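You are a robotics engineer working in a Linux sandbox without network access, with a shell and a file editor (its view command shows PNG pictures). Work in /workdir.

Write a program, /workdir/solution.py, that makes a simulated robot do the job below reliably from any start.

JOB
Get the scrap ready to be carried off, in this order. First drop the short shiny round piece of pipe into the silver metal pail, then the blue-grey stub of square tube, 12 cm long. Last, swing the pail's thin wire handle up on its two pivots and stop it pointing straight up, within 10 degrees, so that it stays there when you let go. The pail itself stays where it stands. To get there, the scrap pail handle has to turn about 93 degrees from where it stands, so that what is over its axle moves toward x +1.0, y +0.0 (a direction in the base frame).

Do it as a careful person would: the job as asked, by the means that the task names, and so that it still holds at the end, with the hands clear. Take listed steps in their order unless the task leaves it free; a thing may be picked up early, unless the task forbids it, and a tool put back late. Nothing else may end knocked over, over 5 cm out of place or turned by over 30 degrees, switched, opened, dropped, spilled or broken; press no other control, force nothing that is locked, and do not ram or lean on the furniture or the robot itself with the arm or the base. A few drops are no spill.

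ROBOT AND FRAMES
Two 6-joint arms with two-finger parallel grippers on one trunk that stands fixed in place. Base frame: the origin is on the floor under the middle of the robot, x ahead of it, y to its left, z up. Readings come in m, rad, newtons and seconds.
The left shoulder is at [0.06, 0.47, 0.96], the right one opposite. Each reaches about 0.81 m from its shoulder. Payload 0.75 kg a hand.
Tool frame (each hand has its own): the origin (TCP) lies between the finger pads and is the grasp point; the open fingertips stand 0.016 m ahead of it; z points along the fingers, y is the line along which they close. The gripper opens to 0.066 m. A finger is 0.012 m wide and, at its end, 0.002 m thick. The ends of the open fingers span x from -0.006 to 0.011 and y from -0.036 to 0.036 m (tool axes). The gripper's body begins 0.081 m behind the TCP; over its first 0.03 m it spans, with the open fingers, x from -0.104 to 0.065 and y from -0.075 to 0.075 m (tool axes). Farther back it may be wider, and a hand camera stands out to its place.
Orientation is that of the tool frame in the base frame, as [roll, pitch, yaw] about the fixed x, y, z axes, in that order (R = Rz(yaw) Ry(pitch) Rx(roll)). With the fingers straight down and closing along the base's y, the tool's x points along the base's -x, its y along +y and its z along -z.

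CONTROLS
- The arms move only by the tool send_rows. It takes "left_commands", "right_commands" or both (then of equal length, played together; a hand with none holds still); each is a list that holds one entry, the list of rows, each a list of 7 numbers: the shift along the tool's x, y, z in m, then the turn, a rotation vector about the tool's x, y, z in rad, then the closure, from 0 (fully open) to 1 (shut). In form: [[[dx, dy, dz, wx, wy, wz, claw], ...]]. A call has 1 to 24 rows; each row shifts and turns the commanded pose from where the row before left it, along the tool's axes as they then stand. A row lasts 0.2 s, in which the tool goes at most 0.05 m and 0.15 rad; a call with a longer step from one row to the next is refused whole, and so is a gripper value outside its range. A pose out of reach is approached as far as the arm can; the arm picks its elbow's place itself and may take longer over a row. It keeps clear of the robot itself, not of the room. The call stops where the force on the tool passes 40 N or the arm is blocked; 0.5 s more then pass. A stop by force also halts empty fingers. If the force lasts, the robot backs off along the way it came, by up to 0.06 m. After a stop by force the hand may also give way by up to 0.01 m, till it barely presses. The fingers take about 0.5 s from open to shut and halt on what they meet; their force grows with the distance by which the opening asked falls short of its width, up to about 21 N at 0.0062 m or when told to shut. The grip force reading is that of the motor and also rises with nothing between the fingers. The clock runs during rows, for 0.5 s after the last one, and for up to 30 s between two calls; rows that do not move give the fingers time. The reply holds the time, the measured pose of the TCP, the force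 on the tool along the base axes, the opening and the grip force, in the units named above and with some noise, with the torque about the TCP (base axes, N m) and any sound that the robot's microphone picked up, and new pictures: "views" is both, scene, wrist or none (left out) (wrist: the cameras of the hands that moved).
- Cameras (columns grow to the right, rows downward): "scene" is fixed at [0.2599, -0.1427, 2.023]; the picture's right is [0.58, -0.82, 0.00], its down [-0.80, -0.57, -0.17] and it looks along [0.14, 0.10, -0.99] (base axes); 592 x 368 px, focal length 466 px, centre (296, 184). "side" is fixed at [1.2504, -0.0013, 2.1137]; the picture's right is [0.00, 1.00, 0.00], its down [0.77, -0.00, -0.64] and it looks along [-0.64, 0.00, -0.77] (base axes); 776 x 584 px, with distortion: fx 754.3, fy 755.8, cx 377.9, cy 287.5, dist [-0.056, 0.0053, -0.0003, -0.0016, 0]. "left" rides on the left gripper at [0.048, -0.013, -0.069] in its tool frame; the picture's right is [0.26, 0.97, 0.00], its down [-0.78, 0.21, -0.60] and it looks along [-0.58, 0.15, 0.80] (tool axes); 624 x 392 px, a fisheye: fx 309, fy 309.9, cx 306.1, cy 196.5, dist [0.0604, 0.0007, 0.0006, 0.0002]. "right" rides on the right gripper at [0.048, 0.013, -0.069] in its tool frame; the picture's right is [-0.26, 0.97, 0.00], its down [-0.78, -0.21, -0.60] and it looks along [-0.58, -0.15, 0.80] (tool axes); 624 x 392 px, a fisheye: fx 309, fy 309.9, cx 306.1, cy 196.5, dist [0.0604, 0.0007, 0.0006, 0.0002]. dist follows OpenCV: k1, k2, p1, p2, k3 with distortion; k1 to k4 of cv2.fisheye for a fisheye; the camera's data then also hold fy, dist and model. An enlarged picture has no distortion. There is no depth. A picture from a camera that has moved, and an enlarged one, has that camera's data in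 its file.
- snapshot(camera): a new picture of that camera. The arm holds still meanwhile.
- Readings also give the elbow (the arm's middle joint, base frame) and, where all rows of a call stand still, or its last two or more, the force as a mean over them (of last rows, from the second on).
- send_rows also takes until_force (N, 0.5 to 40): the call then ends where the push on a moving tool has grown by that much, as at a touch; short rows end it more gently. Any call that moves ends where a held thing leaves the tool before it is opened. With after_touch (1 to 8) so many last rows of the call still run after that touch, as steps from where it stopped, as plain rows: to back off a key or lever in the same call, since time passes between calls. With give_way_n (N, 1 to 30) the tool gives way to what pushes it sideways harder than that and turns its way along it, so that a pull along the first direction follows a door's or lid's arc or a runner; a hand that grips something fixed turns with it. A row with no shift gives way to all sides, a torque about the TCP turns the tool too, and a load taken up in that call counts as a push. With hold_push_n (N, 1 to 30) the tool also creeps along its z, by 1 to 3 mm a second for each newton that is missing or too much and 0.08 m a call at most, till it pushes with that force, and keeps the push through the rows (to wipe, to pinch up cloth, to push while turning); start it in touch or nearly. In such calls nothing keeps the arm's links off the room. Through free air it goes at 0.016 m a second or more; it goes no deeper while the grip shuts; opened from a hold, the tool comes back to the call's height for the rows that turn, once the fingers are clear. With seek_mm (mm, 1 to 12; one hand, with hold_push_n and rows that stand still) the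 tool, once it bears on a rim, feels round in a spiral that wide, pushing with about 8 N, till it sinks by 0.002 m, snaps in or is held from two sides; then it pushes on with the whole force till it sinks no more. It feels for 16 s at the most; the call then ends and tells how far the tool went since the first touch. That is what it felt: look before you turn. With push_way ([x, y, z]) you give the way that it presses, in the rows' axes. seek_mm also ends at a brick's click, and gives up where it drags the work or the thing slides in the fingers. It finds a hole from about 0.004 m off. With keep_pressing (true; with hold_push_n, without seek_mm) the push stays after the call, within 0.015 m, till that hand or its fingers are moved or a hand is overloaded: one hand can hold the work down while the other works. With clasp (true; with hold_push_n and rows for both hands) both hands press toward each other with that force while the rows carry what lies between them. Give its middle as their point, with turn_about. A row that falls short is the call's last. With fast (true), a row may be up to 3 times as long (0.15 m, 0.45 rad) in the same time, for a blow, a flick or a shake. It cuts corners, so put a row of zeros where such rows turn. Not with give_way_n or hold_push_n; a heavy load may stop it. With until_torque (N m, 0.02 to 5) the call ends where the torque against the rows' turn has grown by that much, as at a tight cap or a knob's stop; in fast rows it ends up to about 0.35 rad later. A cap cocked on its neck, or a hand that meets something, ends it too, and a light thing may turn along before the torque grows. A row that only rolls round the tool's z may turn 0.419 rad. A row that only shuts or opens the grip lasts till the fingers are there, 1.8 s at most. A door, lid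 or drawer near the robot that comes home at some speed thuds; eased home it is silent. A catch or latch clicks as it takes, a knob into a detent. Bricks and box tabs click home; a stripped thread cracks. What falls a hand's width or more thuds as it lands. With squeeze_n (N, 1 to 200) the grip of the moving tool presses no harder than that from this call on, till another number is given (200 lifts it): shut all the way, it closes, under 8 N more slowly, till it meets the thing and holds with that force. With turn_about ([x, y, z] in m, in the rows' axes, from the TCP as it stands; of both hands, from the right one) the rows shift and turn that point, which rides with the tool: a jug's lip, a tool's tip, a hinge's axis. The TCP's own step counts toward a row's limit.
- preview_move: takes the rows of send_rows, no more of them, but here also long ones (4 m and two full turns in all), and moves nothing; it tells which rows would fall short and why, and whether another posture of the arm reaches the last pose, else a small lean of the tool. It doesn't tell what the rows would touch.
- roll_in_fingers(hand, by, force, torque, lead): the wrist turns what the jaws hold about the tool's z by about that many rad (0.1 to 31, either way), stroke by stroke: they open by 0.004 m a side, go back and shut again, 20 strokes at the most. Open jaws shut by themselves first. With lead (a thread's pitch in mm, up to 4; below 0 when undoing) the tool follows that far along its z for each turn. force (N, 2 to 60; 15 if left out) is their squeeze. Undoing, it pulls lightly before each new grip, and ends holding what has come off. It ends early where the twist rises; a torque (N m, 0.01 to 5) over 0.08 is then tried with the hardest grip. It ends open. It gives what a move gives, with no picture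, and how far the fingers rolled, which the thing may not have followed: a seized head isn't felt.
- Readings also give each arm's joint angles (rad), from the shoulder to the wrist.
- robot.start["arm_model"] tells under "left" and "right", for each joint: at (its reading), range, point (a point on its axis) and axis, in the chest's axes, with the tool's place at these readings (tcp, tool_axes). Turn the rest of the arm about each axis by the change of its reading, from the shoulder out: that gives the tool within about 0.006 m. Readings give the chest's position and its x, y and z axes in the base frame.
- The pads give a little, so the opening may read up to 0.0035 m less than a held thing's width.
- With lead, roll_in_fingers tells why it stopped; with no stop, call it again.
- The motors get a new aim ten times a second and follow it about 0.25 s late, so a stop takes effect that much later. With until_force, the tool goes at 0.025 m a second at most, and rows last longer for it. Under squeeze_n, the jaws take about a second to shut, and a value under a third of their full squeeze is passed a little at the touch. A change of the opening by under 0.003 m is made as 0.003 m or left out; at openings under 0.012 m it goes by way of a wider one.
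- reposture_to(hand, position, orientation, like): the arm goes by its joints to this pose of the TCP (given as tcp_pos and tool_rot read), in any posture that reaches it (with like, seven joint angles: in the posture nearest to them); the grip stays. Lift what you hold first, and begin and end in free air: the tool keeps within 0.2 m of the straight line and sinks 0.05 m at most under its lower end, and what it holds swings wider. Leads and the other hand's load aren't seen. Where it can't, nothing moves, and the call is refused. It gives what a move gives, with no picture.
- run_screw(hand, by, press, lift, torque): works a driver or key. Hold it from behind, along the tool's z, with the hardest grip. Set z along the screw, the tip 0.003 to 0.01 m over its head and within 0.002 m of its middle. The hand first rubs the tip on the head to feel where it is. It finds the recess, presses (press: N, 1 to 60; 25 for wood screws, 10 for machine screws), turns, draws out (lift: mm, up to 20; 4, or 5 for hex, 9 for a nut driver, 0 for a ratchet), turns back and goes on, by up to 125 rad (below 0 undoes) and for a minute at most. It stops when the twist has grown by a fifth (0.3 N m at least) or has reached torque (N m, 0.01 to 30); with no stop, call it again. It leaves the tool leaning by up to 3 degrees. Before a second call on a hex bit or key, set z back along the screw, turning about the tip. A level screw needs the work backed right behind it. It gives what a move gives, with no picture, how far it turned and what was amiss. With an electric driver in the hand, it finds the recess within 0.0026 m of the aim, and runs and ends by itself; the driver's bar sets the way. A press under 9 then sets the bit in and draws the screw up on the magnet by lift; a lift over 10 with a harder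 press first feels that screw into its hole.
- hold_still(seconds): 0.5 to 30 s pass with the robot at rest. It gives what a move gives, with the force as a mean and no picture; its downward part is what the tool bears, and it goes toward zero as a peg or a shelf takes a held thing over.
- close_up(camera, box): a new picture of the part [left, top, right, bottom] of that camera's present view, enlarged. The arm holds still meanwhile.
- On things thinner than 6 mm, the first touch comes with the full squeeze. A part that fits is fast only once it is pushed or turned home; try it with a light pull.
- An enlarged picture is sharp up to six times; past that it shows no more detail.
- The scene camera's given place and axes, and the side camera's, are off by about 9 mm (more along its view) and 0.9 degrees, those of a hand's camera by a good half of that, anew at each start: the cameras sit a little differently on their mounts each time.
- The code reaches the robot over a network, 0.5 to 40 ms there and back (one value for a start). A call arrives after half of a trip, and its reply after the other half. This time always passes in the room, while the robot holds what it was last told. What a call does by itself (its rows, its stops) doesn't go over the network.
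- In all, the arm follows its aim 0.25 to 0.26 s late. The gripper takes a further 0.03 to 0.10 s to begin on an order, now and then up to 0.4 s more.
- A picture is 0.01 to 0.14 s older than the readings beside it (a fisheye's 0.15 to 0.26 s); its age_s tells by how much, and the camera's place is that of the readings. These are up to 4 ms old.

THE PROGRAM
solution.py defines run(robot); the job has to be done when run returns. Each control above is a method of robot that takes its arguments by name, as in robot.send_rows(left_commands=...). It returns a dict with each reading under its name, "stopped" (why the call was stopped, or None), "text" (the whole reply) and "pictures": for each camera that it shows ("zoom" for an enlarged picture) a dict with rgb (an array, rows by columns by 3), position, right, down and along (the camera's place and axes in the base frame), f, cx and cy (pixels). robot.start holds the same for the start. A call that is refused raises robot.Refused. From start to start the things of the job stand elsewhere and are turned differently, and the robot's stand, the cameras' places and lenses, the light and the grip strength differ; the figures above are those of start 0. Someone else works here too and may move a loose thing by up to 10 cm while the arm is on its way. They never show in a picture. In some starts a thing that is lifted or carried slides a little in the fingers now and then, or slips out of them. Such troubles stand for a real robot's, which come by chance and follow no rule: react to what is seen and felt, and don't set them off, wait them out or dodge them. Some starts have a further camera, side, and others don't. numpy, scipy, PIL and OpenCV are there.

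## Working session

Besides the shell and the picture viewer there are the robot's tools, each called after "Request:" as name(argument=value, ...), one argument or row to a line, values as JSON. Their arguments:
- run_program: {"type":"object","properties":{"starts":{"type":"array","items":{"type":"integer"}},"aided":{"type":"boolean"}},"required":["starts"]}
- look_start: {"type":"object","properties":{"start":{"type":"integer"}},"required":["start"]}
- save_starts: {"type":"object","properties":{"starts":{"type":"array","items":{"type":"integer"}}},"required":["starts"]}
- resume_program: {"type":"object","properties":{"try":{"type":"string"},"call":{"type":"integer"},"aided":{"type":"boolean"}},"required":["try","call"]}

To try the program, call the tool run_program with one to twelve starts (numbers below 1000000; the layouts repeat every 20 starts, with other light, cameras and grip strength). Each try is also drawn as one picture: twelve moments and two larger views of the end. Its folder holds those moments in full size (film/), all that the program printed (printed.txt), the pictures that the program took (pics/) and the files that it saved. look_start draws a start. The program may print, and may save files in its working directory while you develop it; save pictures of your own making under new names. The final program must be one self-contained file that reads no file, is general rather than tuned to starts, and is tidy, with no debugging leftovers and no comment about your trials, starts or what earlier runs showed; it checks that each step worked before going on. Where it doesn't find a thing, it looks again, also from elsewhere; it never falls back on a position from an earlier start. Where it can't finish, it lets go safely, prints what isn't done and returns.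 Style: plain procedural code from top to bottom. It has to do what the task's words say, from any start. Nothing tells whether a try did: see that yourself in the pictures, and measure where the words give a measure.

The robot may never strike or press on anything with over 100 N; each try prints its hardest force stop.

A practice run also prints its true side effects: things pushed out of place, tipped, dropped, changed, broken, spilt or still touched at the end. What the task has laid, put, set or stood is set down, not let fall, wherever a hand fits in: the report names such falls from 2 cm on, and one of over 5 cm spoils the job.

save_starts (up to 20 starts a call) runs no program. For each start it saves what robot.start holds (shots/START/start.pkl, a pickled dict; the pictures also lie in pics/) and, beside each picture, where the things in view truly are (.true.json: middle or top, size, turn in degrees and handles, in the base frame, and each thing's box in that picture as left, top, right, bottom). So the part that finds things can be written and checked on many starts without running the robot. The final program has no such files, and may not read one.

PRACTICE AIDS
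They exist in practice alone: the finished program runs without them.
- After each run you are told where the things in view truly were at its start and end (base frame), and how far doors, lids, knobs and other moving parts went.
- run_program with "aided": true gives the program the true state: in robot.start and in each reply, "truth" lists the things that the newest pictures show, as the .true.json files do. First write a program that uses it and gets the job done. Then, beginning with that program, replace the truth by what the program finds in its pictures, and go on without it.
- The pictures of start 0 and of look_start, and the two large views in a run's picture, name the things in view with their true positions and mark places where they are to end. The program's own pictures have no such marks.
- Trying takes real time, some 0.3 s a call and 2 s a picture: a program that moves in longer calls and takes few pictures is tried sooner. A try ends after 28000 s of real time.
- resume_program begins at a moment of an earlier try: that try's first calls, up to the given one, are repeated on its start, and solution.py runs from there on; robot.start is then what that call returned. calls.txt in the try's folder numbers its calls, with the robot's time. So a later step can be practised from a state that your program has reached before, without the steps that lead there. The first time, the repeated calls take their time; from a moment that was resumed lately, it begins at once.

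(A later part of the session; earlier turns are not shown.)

View /workdir/v/m0.png

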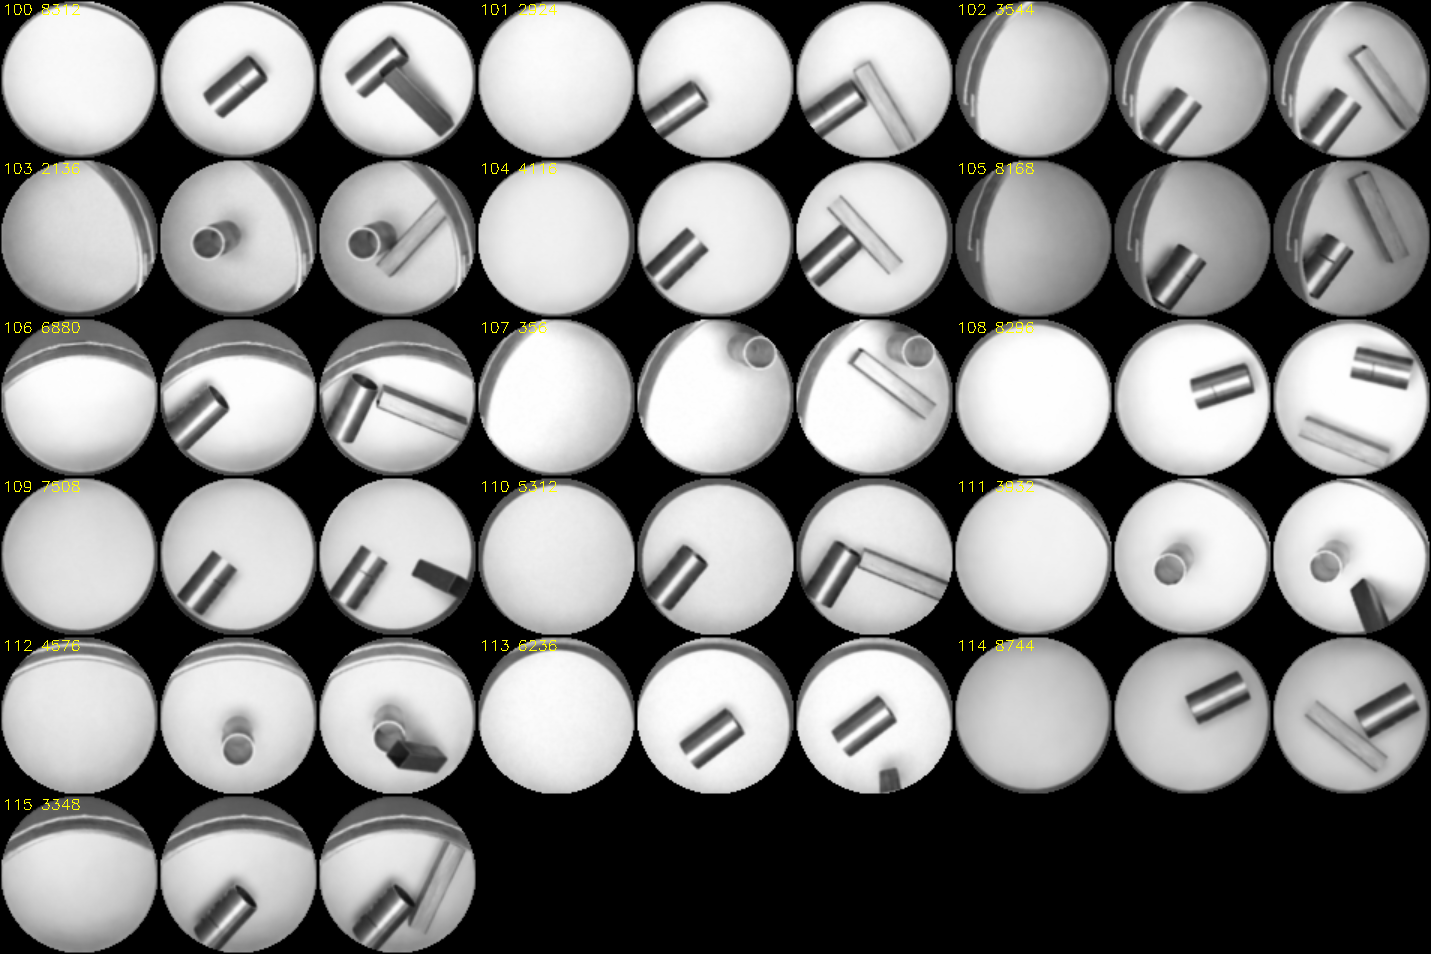

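```bash
cd /workdir && wc -l src/*.py && cat src/a_head.py src/b_arm.py src/c_plan.py
```

```text
   34 src/a_head.py
  111 src/b_arm.py
  196 src/c_plan.py
  122 src/d_see.py
   11 src/dev.py
  186 src/e_find.py
  316 src/f_job.py
  976 total
import cv2
import numpy as np
from scipy.spatial import ConvexHull
from scipy.spatial.transform import Rotation

UP = np.array([0.0, 0.0, 1.0])


class Trouble(Exception):
    """A step that could not be done."""


def unit(v):
    v = np.asarray(v, float)
    return v / np.maximum(np.linalg.norm(v, axis=-1, keepdims=True), 1e-12)


def turn(vector):
    """Rotation matrices for rotation vectors."""
    vector = np.asarray(vector, float)
    return Rotation.from_rotvec(vector.reshape(-1, 3)).as_matrix().reshape(vector.shape + (3,))


def about(axis, angle):
    """Rotation matrices about the x (0), y (1) or z (2) axis."""
    return turn(np.asarray(angle, float)[..., None] * np.eye(3)[axis])


def tool_axes(fingers, closing):
    """The tool's orientation from the way its fingers point and the line along which they close."""
    z = unit(fingers)
    y = unit(closing - z * np.sum(z * closing, -1, keepdims=True))
    return np.stack([np.cross(y, z), y, z], -1)

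# ---------------------------------------------------------------- the arms

SHOULDER = {"left": np.array([0.06, 0.47, 0.96]), "right": np.array([0.06, -0.47, 0.96])}
UPPER_ARM, UPPER_ARM_BEND, FOREARM, HAND = 0.3059, 0.1961, 0.300, 0.200
JOINT_LOW = np.array([-2.9, -1.7, 0.40, -2.9, 0.15, -2.9])
JOINT_HIGH = np.array([2.9, 1.19, 2.95, 2.9, 2.12, 2.9])
TIP = 0.016
OPENING = 0.066


def joints_for(hand, point, axes):
    """Joint angles for tool poses, elbow up; NaN where a pose is out of reach."""
    wrist = point - HAND * axes[..., 2] - SHOULDER[hand]
    far = np.linalg.norm(wrist, axis=-1)
    lean = np.arccos(wrist[..., 2] / far)
    with np.errstate(invalid="ignore"):
        upper = lean - np.arccos((UPPER_ARM**2 + far**2 - FOREARM**2) / (2 * UPPER_ARM * far))
        fore = lean + np.arccos((FOREARM**2 + far**2 - UPPER_ARM**2) / (2 * FOREARM * far))
    waist = np.arctan2(wrist[..., 1], wrist[..., 0])
    rest = np.swapaxes(about(2, waist) @ about(1, np.nan_to_num(fore)), -1, -2) @ axes
    shoulder = upper - UPPER_ARM_BEND
    return np.stack([waist, shoulder, fore - shoulder,
                     np.arctan2(rest[..., 1, 2], rest[..., 0, 2]),
                     np.arccos(np.clip(rest[..., 2, 2], -1, 1)),
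                     np.arctan2(rest[..., 2, 1], -rest[..., 2, 0])], -1)


def within_range(joints):
    return np.all((joints > JOINT_LOW) & (joints < JOINT_HIGH), -1)


def arm_at(hand, joints):
    """The tool's place and axes, the wrist and the elbow at these joint angles."""
    waist = about(2, joints[..., 0])
    elbow = SHOULDER[hand] + UPPER_ARM * (waist @ about(1, joints[..., 1] + UPPER_ARM_BEND))[..., 2]
    fore = waist @ about(1, joints[..., 1] + joints[..., 2])
    wrist = elbow + FOREARM * fore[..., 2]
    axes = fore @ about(2, joints[..., 3]) @ about(1, joints[..., 4]) @ about(2, joints[..., 5])
    return wrist + HAND * axes[..., 2], axes, wrist, elbow


def tool_now(job, hand):
    reading = job["reading"]
    return (np.array(reading[hand + "_tcp_pos"]),
            Rotation.from_euler("xyz", reading[hand + "_tool_rot"]).as_matrix())


def joints_now(job, hand):
    return joints_for(hand, *tool_now(job, hand))


def friction_lead(hand, joints, way):
    """How far each joint's aim has to lie off its goal, for joints that move the given way."""
    reach = np.linalg.norm((arm_at(hand, joints)[2] - SHOULDER[hand])[:2])
    rising = np.array([0.003, -0.003, 0.012, 0.003, 0.003, 0.003])
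    falling = np.array([-0.002, -0.09 * reach, -0.003, -0.003, -0.003, -0.003])
    return np.where(way > 0, rising, falling)


def follow(job, hand, path, step=0.03, rest=0, look=False, **options):
    """Move through joint angles, leading the joints' friction. Returns why it stopped, or None."""
    arm = job[hand]
    point, axes = arm["aim"]
    reached = joints_now(job, hand)
    rows = []
    for joints in path:
        moves = np.abs(joints - reached) > 0.003
        arm["way"] = np.where(moves, np.sign(joints - reached), arm["way"])
        reached = np.where(moves, joints, reached)
        goal, goal_axes = arm_at(hand, joints + friction_lead(hand, joints, arm["way"]))[:2]
        twist = Rotation.from_matrix(axes.T @ goal_axes).as_rotvec()
        parts = int(max(np.linalg.norm(goal - point) / step, np.linalg.norm(twist) / 0.14)) + 1
        for part in range(parts):
            shift = (axes @ turn(twist * part / parts)).T @ (goal - point) / parts
            rows.append([*shift.tolist(), *(twist / parts).tolist(), arm["claw"]])
        point, axes = goal, goal_axes
    rows += [[0.0] * 6 + [arm["claw"]]] * (rest + look)
    for first in range(0, len(rows), 24):
        if look and first + 24 >= len(rows):
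            options["views"] = "wrist"
        job["reading"] = job["robot"].send_rows(**{hand + "_commands": [rows[first:first + 24]]}, **options)
        if job["reading"]["stopped"]:
            arm["aim"] = tool_now(job, hand)
            return job["reading"]["stopped"]
    arm["aim"] = point, axes
    return None


def sweep(job, hand, path, step=0.012, look=False):
    """Move slowly through joint angles close to things."""
    if not within_range(path).all():
        raise Trouble("the way is out of the %s arm's reach" % hand)
    stopped = follow(job, hand, path, step, look=look)
    if stopped:
        raise Trouble("the %s arm stopped: %s" % (hand, stopped))


def slide(job, hand, point, axes, step=0.012, look=False):
    """Move the tool slowly along a straight line."""
    start, start_axes = tool_now(job, hand)
    twist = Rotation.from_matrix(start_axes.T @ axes).as_rotvec()
    count = int(max(np.linalg.norm(point - start) / (0.7 * step), np.linalg.norm(twist) / 0.1)) + 1
    share = np.arange(1, count + 1)[:, None] / count
    sweep(job, hand, joints_for(hand, start + share * (point - start), start_axes @ turn(share * twist)), step, look)


def set_jaws(job, hand, width, **options):
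    """Open or shut the jaws to a width. Returns the width that they reach."""
    job[hand]["claw"] = float(1 - width / OPENING)
    follow(job, hand, [], rest=5, **options)
    return job["reading"][hand + "_grip_width"]
# ---------------------------------------------------------------- planning

BENCH = 0.80
DECK_TOP, DECK_FRONT = 0.84, 0.19
PAIL_FOOT, PAIL_MOUTH, PAIL_TOP = 0.105, 0.138, 1.06
PIVOT_HEIGHT, HANDLE_REACH = 1.04, 0.146
PIPE = {"name": "pipe", "length": 0.076, "width": 0.042, "round": True, "tint": 0.13}
STUB = {"name": "tube stub", "length": 0.120, "width": 0.025, "round": False, "tint": 0.19}

# With a straighter elbow the joints' friction reads as a large force on the tool.
STRETCHED_ELBOW = 0.9
# The way from a grasp back to where the hand's camera sees the whole piece, in the tool frame.
BACK_OFF = np.array([0.5, 0.0, -1.0])

# Balls (x, y, z, radius) in the tool frame that cover the open hand.
FINGERTIP_BALLS = np.array([[0, side * y, z, radius] for side in (-1, 1)
                            for y, z, radius in ((0.035, 0.010, 0.006), (0.039, -0.005, 0.011),
                                                 (0.043, -0.025, 0.017))])
HAND_BALLS = np.array([[x, side * y, z, radius] for side in (-1, 1)
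                       for x, y, z, radius in ((0.012, 0.048, -0.055, 0.018), (-0.012, 0.048, -0.055, 0.018),
                                               (0.0, 0.055, -0.1, 0.03), (0.05, 0.01, -0.072, 0.018))]
                      + [[0, 0, -0.1, 0.038], [-0.083, 0, -0.102, 0.032], [-0.045, 0, -0.115, 0.022],
                         [0, 0, -0.15, 0.036], [0, 0, -0.2, 0.042]])


def search(score, middle, spread, rounds=20, count=200):
    """Maximise score(candidates) by drawing candidates round the best so far. Returns the best and its score."""
    draw = np.random.default_rng(0)
    best = middle = np.array(middle, float)
    scatter = np.diag(np.square(spread))
    for _ in range(rounds):
        tried = draw.multivariate_normal(middle, scatter, count, check_valid="ignore")
        tried[0] = best
        marks = np.nan_to_num(score(tried), nan=-1e9)
        elite = tried[np.argsort(-marks)[:count // 8]]
        off = elite - middle
        scatter = 0.3 * scatter + 0.7 * off.T @ off / len(elite)
        best, middle = elite[0], elite.mean(0)
    return best, marks.max()


def placed(balls, point, axes):
    """The middles of balls given in the tool frame, in the base frame."""
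    return point[..., None, :] + balls[:, :3] @ np.swapaxes(axes, -1, -2)


def pail_gap(job, points):
    """Distance from the pail's wall, the ring in which its lowered handle lies and its raised handle."""
    off = points - np.append(job["pail"], PIVOT_HEIGHT)
    out = np.linalg.norm(off[..., :2], axis=-1)
    slant = np.array([PAIL_MOUTH - 0.005 - PAIL_FOOT, PAIL_TOP - BENCH])
    across, up = out - PAIL_FOOT, points[..., 2] - BENCH
    share = np.clip((across * slant[0] + up * slant[1]) / (slant @ slant), 0, 1)
    wall = np.hypot(across - share * slant[0], up - share * slant[1]) - 0.005
    gap = np.minimum(wall, np.hypot(out - HANDLE_REACH, off[..., 2]) - 0.008)
    if job["raised"]:
        beyond = np.maximum(np.linalg.norm(off[..., 1:], axis=-1) - HANDLE_REACH, 0)
        gap = np.minimum(gap, np.hypot(off[..., 0], beyond) - 0.02)
    return gap


def room_gap(points):
    """Distance from the bench, and from the robot's own deck and mast."""
    deck = np.maximum(points[..., 2] - DECK_TOP, points[..., 0] - DECK_FRONT)
    mast = np.linalg.norm(points[..., :2] - [-0.12, 0.0], axis=-1) - 0.05
    return np.minimum(points[..., 2] - BENCH, np.minimum(deck, mast))


def clearance(job, hand, joints, load=None, low=False):
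    """The least free space round the arm and its load; when low, the fingers may come down to the bench."""
    point, axes, wrist, elbow = arm_at(hand, joints)
    share = np.linspace(0.15, 1, 6)[:, None]
    forearm = wrist[..., None, :] + share * (elbow - wrist)[..., None, :]
    tips = FINGERTIP_BALLS if load is None else np.vstack([FINGERTIP_BALLS, load])
    gap = np.inf
    for points, radius, anywhere in ((forearm, 0.05, True), (placed(HAND_BALLS, point, axes), HAND_BALLS[:, 3], True),
                                     (placed(tips, point, axes), tips[:, 3], not low)):
        free = np.minimum(pail_gap(job, points), room_gap(points) if anywhere else np.inf)
        gap = np.minimum(gap, (free - radius).min(-1))
    return gap


def strain(joints):
    """A cost that grows as joints near the ends of their ranges or the arm stretches; NaN out of reach."""
    spare = np.minimum(joints - JOINT_LOW, JOINT_HIGH - joints)
    return (np.sum(np.maximum(0.15 - spare, 0) + 20 * np.maximum(-spare, 0), -1)
            + 3 * np.maximum(STRETCHED_ELBOW - joints[..., 2], 0))


def route(job, hand, goal, load=None):
    """A smooth way through free air to these joint angles; a load is kept over the bench."""
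    if not within_range(goal):
        raise Trouble("the place is out of the %s arm's reach" % hand)
    start = joints_now(job, hand)
    share = np.linspace(0, 1, int(np.clip(np.abs(goal - start).max() / 0.05, 6, 25)))[:, None]
    line = start + share * (goal - start)
    ends = clearance(job, hand, np.array([start, goal]), load) - 0.003
    wanted = np.minimum(0.05, np.minimum(ends[0] + 0.15 * share[:, 0], ends[1] + 0.15 * (1 - share[:, 0])))
    nearest = min(arm_at(hand, start)[0][0], job["pail"][0] - 0.12) if load is not None else -np.inf

    def bent(bends):
        return line + 3 * share * (1 - share) * ((1 - share) * bends[..., None, :6] + share * bends[..., None, 6:])

    def score(bends):
        ways = bent(bends)
        points = arm_at(hand, ways)[0]
        tight = np.maximum(wanted - clearance(job, hand, ways, load), 0)
        return -(np.linalg.norm(np.diff(points, axis=1), axis=-1).sum(1) + 0.1 * np.sum(bends**2, 1)
                 + 20 * tight.sum(1) + 10 * np.maximum(nearest - points[..., 0], 0).sum(1)
                 + 0.1 * strain(ways).sum(1))

    way = bent(search(score, np.zeros(12), np.full(12, 0.25), rounds=14, count=120)[0])
    if clearance(job, hand, way, load).min() < min(0.01, ends.min() - 0.003):
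        raise Trouble("no free way for the %s arm" % hand)
    return way[1:]


def travel(job, hand, goal, load=None, look=False):
    """Go through free air to these joint angles; once more, and slower, if the arm is stopped by force."""
    for step in (0.03, 0.015):
        stopped = follow(job, hand, route(job, hand, goal, load), step, look=look)
        if not stopped:
            return
        if "left the tool" in stopped:
            break
    raise Trouble("the %s arm stopped: %s" % (hand, stopped))


def grasp_pose(piece, place, lean, roll, flip):
    """The tool pose that takes a lying piece (x, y, z, heading) across its middle."""
    along = np.array([np.cos(place[3]), np.sin(place[3]), 0.0])
    across = np.cross(UP, along)
    lean, roll, flip = (np.asarray(value, float)[..., None] for value in (lean, roll, flip))
    closing = np.cos(roll) * across + np.sin(roll) * UP
    down = np.sin(roll) * across - np.cos(roll) * UP
    axes = tool_axes(np.cos(lean) * down + np.sin(lean) * along, flip * closing)
    sinks = TIP * np.cos(lean) * np.cos(roll) + 0.036 * np.abs(np.sin(roll)) + 0.006 * np.abs(np.sin(lean))
    raised = np.maximum(sinks + 0.006 - piece["width"] / 2, 0) / np.cos(roll)
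    return place[:3] - raised * down, axes


def choose_grasp(job, piece, place, hands):
    """The hand, and its lean, roll and flip, that come at the piece most freely and most nearly from above."""
    rolls = np.radians([-14, -7, 0, 7, 14]) if piece["round"] else [0.0]
    ways = np.array(np.meshgrid(np.radians(np.arange(-50, 51, 5)), rolls, [-1, 1])).reshape(3, -1).T
    point, axes = grasp_pose(piece, place, *ways.T)
    back = axes @ BACK_OFF
    line = point[:, None] + np.array([0, 0.03, 0.06, 0.1])[:, None] * back[:, None]
    grazing = np.maximum(np.arccos(unit(back)[:, 2]) - 0.6, 0)
    best = None
    for hand in hands:
        joints = joints_for(hand, line, axes[:, None])
        good = within_range(joints).all(1)
        if not good.any():
            continue
        gap = clearance(job, hand, joints[good], low=True).min(1)
        cost = (30 * np.maximum(0.045 - gap, 0) + ways[good, 0]**2 + 4 * ways[good, 1]**2 + 3 * grazing[good]**2
                + strain(joints[good]).max(1) + 0.03 * np.abs(joints[good, 0, 5] - joints_now(job, hand)[5])
                + np.linalg.norm(place[:3] - SHOULDER[hand]) + 10 * (gap < 0.006))
        if best is None or cost.min() < best[0]:
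            best = cost.min(), hand, ways[good][np.argmin(cost)]
    if best is None or best[0] > 10:
        raise Trouble("no hand can get at the " + piece["name"])
    return best[1:]


def load_balls(piece, lean):
    """Balls in the tool frame that cover a held piece, whichever way the hand leant."""
    steps = np.linspace(-0.5, 0.5, 5) * (piece["length"] - piece["width"] / 2)
    return np.array([[step * np.cos(lean), 0, side * step * np.sin(lean), 0.7 * piece["width"]]
                     for step in steps for side in (-1, 1)])


def choose_release(job, hand, load):
    """Joint angles over the pail, and as low in it as the hand freely fits."""
    pail = job["pail"]
    bearing = np.arctan2(*(pail[:2] - SHOULDER[hand][:2])[::-1])

    def poses(ways):
        axes = about(2, bearing + ways[..., 3]) @ about(1, np.pi - ways[..., 4]) @ about(2, ways[..., 5])
        point = np.array([pail[0], pail[1], PAIL_TOP]) + ways[..., :3]
        line = point[..., None, :] + np.array([0, 0.025, 0.05])[:, None] * unit(UP - axes[..., 2])[..., None, :]
        return joints_for(hand, line, axes[..., None, :, :]), point, axes

    def score(ways):
        joints, point, axes = poses(ways)
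        gap = clearance(job, hand, np.nan_to_num(joints), load).min(1)
        out = np.linalg.norm(placed(load, point, axes)[..., :2] - pail[:2], axis=-1) + load[:, 3]
        return -(ways[:, 2] + 20 * np.maximum(0.05 - gap, 0) + 20 * np.maximum(out.max(1) - 0.08, 0)
                 + 0.3 * strain(joints).max(1) + 0.2 * ways[:, 5]**2 + 0.02 * ways[:, 3]**2)

    best, mark = search(score, [0, 0, 0.06, 0, 1.2, 0], [0.03, 0.03, 0.04, 0.2, 0.3, 0.1], rounds=25)
    if mark < -0.5:
        raise Trouble("the %s hand cannot reach over the pail" % hand)
    return poses(best)[0][::-1]
```

```bash
cd /workdir && cat src/d_see.py src/e_find.py
```

```text
# ---------------------------------------------------------------- pictures

# The outline of an open finger as the hand's camera sees it, in the tool frame.
FINGER_OUTLINE = np.array([[0.0151, 0.0494, -0.021], [0.0075, 0.0334, 0.0166],
                           [-0.0026, 0.033, 0.0157], [-0.021, 0.038, -0.036]])
MIRROR = np.array([1, -1, 1])


def view_of(picture):
    """A picture with its camera, its brightness and blueness, and where nothing known stands in the way."""
    rgb = picture["rgb"].astype(np.float32)
    return dict(picture, axes=np.column_stack([picture["right"], picture["down"], picture["along"]]),
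                light=np.log(rgb.mean(2) + 15), blue=(rgb[..., 2] - rgb[..., 0]) / (rgb[..., 2] + rgb[..., 0] + 20),
                free=np.ones(rgb.shape[:2], np.float32))


def project(view, points):
    """Pixel positions of points in the base frame."""
    x, y, z = np.moveaxis((points - view["position"]) @ view["axes"], -1, 0)
    if view.get("model") == "fisheye":
        off = np.hypot(x, y) + 1e-9
        angle = np.arctan2(off, z)
        scale = angle * np.polyval([*view["dist"][::-1], 1], angle**2) / off
        x, y = x * scale, y * scale
    else:
        x, y = x / np.maximum(z, 1e-3), y / np.maximum(z, 1e-3)
        if view.get("dist") is not None:
            k1, k2, p1, p2, k3 = view["dist"]
            off = np.minimum(x * x + y * y, 2.0)
            scale = np.polyval([k3, k2, k1, 1], off)
            x, y = (x * scale + 2 * p1 * x * y + p2 * (off + 2 * x * x),
                    y * scale + 2 * p2 * x * y + p1 * (off + 2 * y * y))
    return np.stack([view["cx"] + view["f"] * x, view["cy"] + view.get("fy", view["f"]) * y], -1)


def sample(image, pixels):
    """An image's values at a table of pixel positions; zero outside it."""
    return cv2.remap(image, (pixels - 0.5).astype(np.float32), None, cv2.INTER_LINEAR)


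def slopes(view, field, blur, step):
    """How the field rises along the picture's two axes, levelled off where it changes by more than step."""
    soft = cv2.GaussianBlur(field, (0, 0), blur)
    rise = np.dstack(np.gradient(soft)[::-1]) * 2.5 * np.hypot(blur, 1)
    size = np.linalg.norm(rise, axis=2, keepdims=True)
    return (rise / (size + step) * view["free"][..., None]).astype(np.float32)


def strokes(corners, spacing):
    """Short strokes (start, end) along a line through these corners."""
    points = [np.linspace(a, b, int(np.linalg.norm(b - a) / spacing) + 2) for a, b in zip(corners, corners[1:])]
    return np.vstack([np.stack([line[:-1], line[1:]], 1) for line in points])


def moved(points, poses, pivot):
    """Points after each of several shifts and turns about a pivot."""
    return (points - pivot) @ np.swapaxes(turn(poses[..., 3:]), -1, -2) + pivot + poses[..., None, :3]


def edge_support(view, rises, edges, pixels):
    """How clearly the field rises toward the right of each stroke, were its middle at these pixels."""
    way = unit(np.diff(project(view, edges), axis=1)[:, 0])
    rise = sample(rises, pixels)
    return rise[..., 1] * way[:, 0] - rise[..., 0] * way[:, 1]


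def fit_edges(view, field, step, edges, pivot, spread, blurs, count=200, either=False):
    """The shift and turn about a pivot that lay strokes on the picture's edges, and each stroke's support.

    Strokes marked in either may have the field rise to either side. A hidden stroke's support is NaN."""
    spread = np.array(spread, float)
    middles = edges.mean(1)
    pose = np.zeros(6)
    for index, blur in enumerate(blurs):
        rises = slopes(view, field, blur, step)
        now = moved(edges.reshape(-1, 3), pose, pivot).reshape(edges.shape)

        def support(poses):
            rise = edge_support(view, rises, now, project(view, moved(middles, poses, pivot)))
            return np.where(either, np.abs(rise), rise)

        def score(poses):
            return support(poses * spread).mean(1) - 0.002 * np.sum(poses**2, 1)

        pose = spread * search(score, pose / np.maximum(spread, 1e-9), np.full(6, 0.25 if index else 1.0),
                               count=200 if index else count)[0]
    seen = sample(view["free"], project(view, moved(middles, pose[None], pivot)))[0] > 0.9
    return pose, np.where(seen, support(pose[None])[0], np.nan)


def block_out(view, pixels):
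    """Mark what lies within these pixels as not to be used."""
    hull = cv2.convexHull(np.clip(pixels, -3000, 3000).astype(np.int32).reshape(-1, 2))
    cv2.fillConvexPoly(view["free"], hull, 0.0)
    cv2.polylines(view["free"], [hull], True, 0.0, 9)


def measure_mount(job, hand):
    """Find from the open fingers' outline where the hand's camera truly sits, in the tool frame."""
    view = view_of(job["reading"]["pictures"][hand])
    point, axes = tool_now(job, hand)
    view.update(position=(view["position"] - point) @ axes, axes=axes.T @ view["axes"])
    edges = np.vstack([strokes(FINGER_OUTLINE, 0.003), strokes((FINGER_OUTLINE * MIRROR)[::-1], 0.003)])
    pose, support = fit_edges(view, view["light"], 0.3, edges, view["position"], [0.006] * 3 + [0.008] * 3, (8, 3, 1))
    if np.nan_to_num(support).mean() > 0.45:
        back = turn(-pose[3:])
        job[hand]["mount"] = view["position"] - back @ pose[:3], back @ view["axes"]


def hand_view(job, hand):
    """The newest picture of a hand's camera, with its open fingers blocked out."""
    if "mount" not in job[hand]:
        measure_mount(job, hand)
    view = view_of(job["reading"]["pictures"][hand])
    point, axes = tool_now(job, hand)
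    if "mount" in job[hand]:
        view.update(position=point + axes @ job[hand]["mount"][0], axes=axes @ job[hand]["mount"][1])
    height, width = view["free"].shape
    for outline, side in ((FINGER_OUTLINE, width), (FINGER_OUTLINE * MIRROR, 0)):
        pixels = project(view, point + outline @ axes.T)
        block_out(view, np.vstack([pixels, [side, pixels[0, 1]], [side, height], [pixels[3, 0], height]]))
    return view


# ---------------------------------------------------------------- finding the things

RAG_TINT = 0.33
# Level edges of the pail seen from the side: radius, height over the pivots, and whether it is lighter below them.
# They are the rim's top, the two sides of the lowered wire and those of the two ribs.
PAIL_RINGS = ((0.1333, 0.020, 1), (0.1444, -0.006, 1), (0.1450, -0.0084, -1), (0.1210, -0.0586, 1),
              (0.1227, -0.0636, -1), (0.1166, -0.092, 1), (0.1173, -0.0975, -1))
WALL_RADIUS, WALL_SLOPE = 0.1287, 0.132
LOWERED = np.radians(93)


def circle(middle, radius, height, angles=np.radians(np.arange(0, 361, 6))):
    return np.column_stack([middle[0] + radius * np.cos(angles), middle[1] + radius * np.sin(angles),
                            np.full(len(angles), height)])


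def outline(view, corners, spacing):
    """Strokes round the picture of a convex body, with the body on their right."""
    local = (corners - view["position"]) @ view["axes"]
    order = ConvexHull(local[:, :2] / np.maximum(local[:, 2:], 0.01)).vertices
    return strokes(corners[np.append(order, order[0])], spacing)


def piece_corners(piece, place):
    angles = np.radians(np.arange(0, 360, 18) if piece["round"] else np.arange(45, 360, 90))
    radius = piece["width"] / 2 * (1 if piece["round"] else np.sqrt(2))
    corners = [[end * piece["length"] / 2, radius * np.cos(angle), radius * np.sin(angle)]
               for end in (-1, 1) for angle in angles]
    return place[:3] + np.array(corners) @ about(2, place[3]).T


def bench_grid(view, middle, reach, height, cell):
    """A level grid of points round a middle, and their pixels."""
    steps = np.arange(-reach, reach + cell / 2, cell)
    points = np.stack(np.broadcast_arrays(middle[0] + steps[:, None], middle[1] + steps, height), -1)
    return points, project(view, points)


def likely_places(view, metal, piece, middle, reach, cell=0.004):
    """Places where a patch of the piece's size looks like metal and its surroundings don't, best first."""
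    points, pixels = bench_grid(view, middle, reach + piece["length"], BENCH + piece["width"] / 2, cell)
    free = sample(view["free"], pixels)
    level = free * sample(metal, pixels) + 0.35 * (1 - free)
    steps = np.arange(-22, 23) * cell
    headings = np.radians(np.arange(0, 180, 10))
    marks = []
    for heading in headings:
        along = steps[:, None] * np.cos(heading) + steps * np.sin(heading)
        across = steps * np.cos(heading) - steps[:, None] * np.sin(heading)
        length, width = piece["length"] / 2, piece["width"] / 2
        parts = [(np.abs(along) < length - 0.002) & (np.abs(across) < width - 0.003)]
        for side in (-1, 1):
            parts += [(np.abs(along) < length) & (np.abs(side * across - width - 0.014) < 0.008),
                      (np.abs(across) < width) & (np.abs(side * along - length - 0.014) < 0.008)]
        inside, *around = (cv2.filter2D(level, -1, part / part.sum()) for part in parts)
        marks.append(inside - 0.5 * np.mean(around, 0) - 0.5 * np.max(around, 0))
    allowed = (np.linalg.norm(points[..., :2] - middle[:2], axis=-1) < reach) & (points[..., 0] > DECK_FRONT)
    allowed &= np.min([np.linalg.norm(points - shoulder, axis=-1) for shoulder in SHOULDER.values()], 0) < 0.72
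    best = np.max(marks, 0) * allowed
    peaks = np.argwhere((best > 0.15) & (best == cv2.dilate(best, np.ones((13, 13)))))
    peaks = sorted(map(tuple, peaks), key=lambda peak: -best[peak])[:5]
    return [np.append(points[peak], headings[np.argmax([mark[peak] for mark in marks])]) for peak in peaks]


def fit_piece(view, metal, piece, place, close):
    """Lay the piece's outline on the picture. Returns how well its sides and ends show, and its place."""
    spread = [0.008, 0.008, 0.012, 0.05, 0.05, 0.1] if close else [0.006, 0.006, 0, 0, 0, 0.1]
    for blurs in ((5, 2.5), (2.5, 1.2)) if close else ((1.5, 0.8),):
        edges = outline(view, piece_corners(piece, place), 0.004)
        pose, support = fit_edges(view, metal, 0.4, edges, place[:3], spread, blurs)
        along, across, _ = ((edges.mean(1) - place[:3]) @ about(2, place[3])).T
        seen = np.isfinite(support)
        place = place + pose[[0, 1, 2, 5]]
    at_end = np.abs(along) > piece["length"] / 2 - 0.001
    sides = [at_end & (along > 0), at_end & (along < 0), ~at_end & (across > 0), ~at_end & (across < 0)]
    marks = [support[side & seen].mean() for side in sides if (side & seen).sum() > 0.4 * side.sum()]
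    if len(marks) < 3:
        return 0.0, place
    return (np.mean(marks) + min(marks)) / 2 * (1 if len(marks) == 4 else 0.8), place


def find_piece(view, piece, middle, reach, close):
    """Pairs of a mark and a place (x, y, z, heading) where the piece may lie, within reach of a middle."""
    pixels = bench_grid(view, middle, max(reach, 0.15), BENCH, 0.01)[1]
    free = sample(view["free"], pixels) > 0.9
    if free.sum() < 50:
        return []
    blue = cv2.GaussianBlur(view["blue"], (0, 0), 0.7)
    bench = free & (sample(blue, pixels) < np.percentile(sample(blue, pixels)[free], 40))
    tint = blue - np.median(sample(blue, pixels)[bench]) - 0.01
    metal = np.interp(tint, [0, piece["tint"], piece["tint"] + 0.05, RAG_TINT], [0, 1, 1, 0])
    metal = np.maximum(metal, np.interp(view["rgb"][..., 2], [225, 250], [0, 1])).astype(np.float32)
    lit = np.interp(view["light"] - np.median(sample(view["light"], pixels)[bench]), [-0.9, -0.5], [0, 1])
    return [fit_piece(view, metal, piece, place, close)
            for place in likely_places(view, (metal * lit).astype(np.float32), piece, middle, reach)]


def find_pail(view):
    """Where the pail's axis stands, from its rim, or None."""
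    rim = circle([0, 0], PAIL_MOUTH - 0.005, PAIL_TOP - 0.002)[:-1]
    spokes = unit(rim * [1, 1, 0])
    light = cv2.GaussianBlur(view["light"], (0, 0), 0.8)

    def score(middles):
        points = rim + np.pad(middles, ((0, 0), (0, 1)))[:, None]
        inside, on, outside = (project(view, points + out * spokes) for out in (-0.014, 0, 0.025))
        bright = np.clip(sample(light, on) - sample(light, inside), -0.4, 0.4) / 0.4
        grey = np.clip(sample(view["blue"], inside) - sample(view["blue"], outside), -0.08, 0.08) / 0.08
        return np.mean(bright + grey, 1) / 2

    grid = np.stack(np.meshgrid(np.arange(0.25, 0.85, 0.006), np.arange(-0.45, 0.45, 0.006)), -1).reshape(-1, 2)
    middle, mark = search(score, grid[np.argmax(score(grid))], [0.004, 0.004], rounds=6)
    return middle if mark > 0.35 else None


def hide_pail(view, pail):
    block_out(view, project(view, np.vstack([circle(pail, PAIL_MOUTH - 0.006, PAIL_TOP), circle(pail, PAIL_FOOT - 0.01, BENCH)])))


def fit_pail(view, hinge, level, rough):
    """The middle of the handle's axle and the pail's axes, from a hand's view of its near side, or None."""
    camera = (view["position"] - hinge) @ level
    bearing, away = np.arctan2(camera[1], camera[0]), max(np.hypot(*camera[:2]), 0.17)
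    heights = np.linspace(0.004, -0.2, 31)
    radii = WALL_RADIUS + WALL_SLOPE * heights
    lines = []
    for radius, height, lighter in PAIL_RINGS:
        half = np.arccos(radius / away) - 0.05
        ring = circle([0, 0], radius, height, bearing + lighter * np.linspace(-half, half, 31))
        if radius > PAIL_MOUTH:
            ring[:, 2] -= (radius + ring[:, 0]) * np.cos(LOWERED)
        lines.append(ring)
    for side in (-1, 1):
        angle = bearing + side * np.arccos((WALL_RADIUS + WALL_SLOPE * camera[2]) / away)
        lines.append(np.column_stack([radii * np.cos(angle), radii * np.sin(angle), heights]))
    lines = hinge + np.array(lines) @ level.T
    edges = np.stack([lines[:, :-1], lines[:, 1:]], 2).reshape(-1, 2, 3)
    on_outline = np.repeat([True] + [False] * 6 + [True] * 2, 30)
    pivot = hinge + level @ [-PAIL_MOUTH, 0, -0.03]
    spread = np.array([0.02, 0.025, 0.012, 0.05, 0.05, 0]) * (1 if rough else 0.4)
    pose, support = fit_edges(view, view["light"], 0.3, edges, pivot, spread, (3, 1.5, 0.8),
                              4000 if rough else 600, on_outline)
    rings = [ring[np.isfinite(ring)] for ring in support.reshape(len(lines), -1)]
    DEBUG[:] = [np.array([ring.mean() if len(ring) else 0 for ring in rings]).round(2), [len(ring) for ring in rings]]
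    if any(len(ring) < 4 or ring.mean() < 0.25 for ring in rings[1:7]):
        return None
    return moved(hinge[None], pose, pivot)[0], turn(pose[3:]) @ level


def within_mouth(view, pail):
    """A mask of what the camera sees through the pail's mouth."""
    mask = np.zeros(view["light"].shape, np.float32)
    return cv2.fillConvexPoly(mask, project(view, circle(pail, PAIL_MOUTH - 0.02, PAIL_TOP)).astype(np.int32), 1.0)


def pail_floor(view, pail):
    """The brightness of the pail's floor, as a map about its middle."""
    points, pixels = bench_grid(view, pail, PAIL_FOOT, BENCH + 0.015, 0.002)
    inside = np.linalg.norm(points[..., :2] - pail, axis=-1) < PAIL_FOOT
    return sample(cv2.GaussianBlur(view["light"], (0, 0), 1.0), pixels) * inside


def floor_change(before, after):
    """The area over which the pail's floor looks different, thin fringes aside."""
    change = after - before
    change = np.abs(change - np.median(change[before > 0])) > 0.15
    return cv2.morphologyEx(change.astype(np.uint8), cv2.MORPH_OPEN, np.ones((4, 4))).sum() * 0.002**2


def handle_angle(view, pail):
    """How far the raised handle leans toward the robot, or None where no wire shows over the pail's mouth."""
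    along = np.radians(np.arange(-50, 51, 2))
    angles, yaws = np.radians(np.mgrid[-45:45:0.4, -10:10:0.7]).reshape(2, -1)
    arch = HANDLE_REACH * np.column_stack([0 * along, np.sin(along), np.cos(along)])
    wire = np.append(pail, PIVOT_HEIGHT) + arch @ np.swapaxes(about(2, yaws) @ about(1, -angles), -1, -2)
    light = cv2.GaussianBlur(view["light"], (0, 0), 1.0)
    on, near, far = (sample(light, project(view, wire + [aside, 0, 0])) for aside in (0, -0.006, 0.006))
    line = np.maximum(on - np.maximum(near, far), np.minimum(near, far) - on)
    marks = np.mean(np.clip(line / 0.15, 0, 1) * sample(within_mouth(view, pail), project(view, wire)), 1)
    DEBUG[:] = [marks.max(), np.degrees(yaws[np.argmax(marks)])]
    return angles[np.argmax(marks)] if marks.max() > 0.4 else None


DEBUG = []
```

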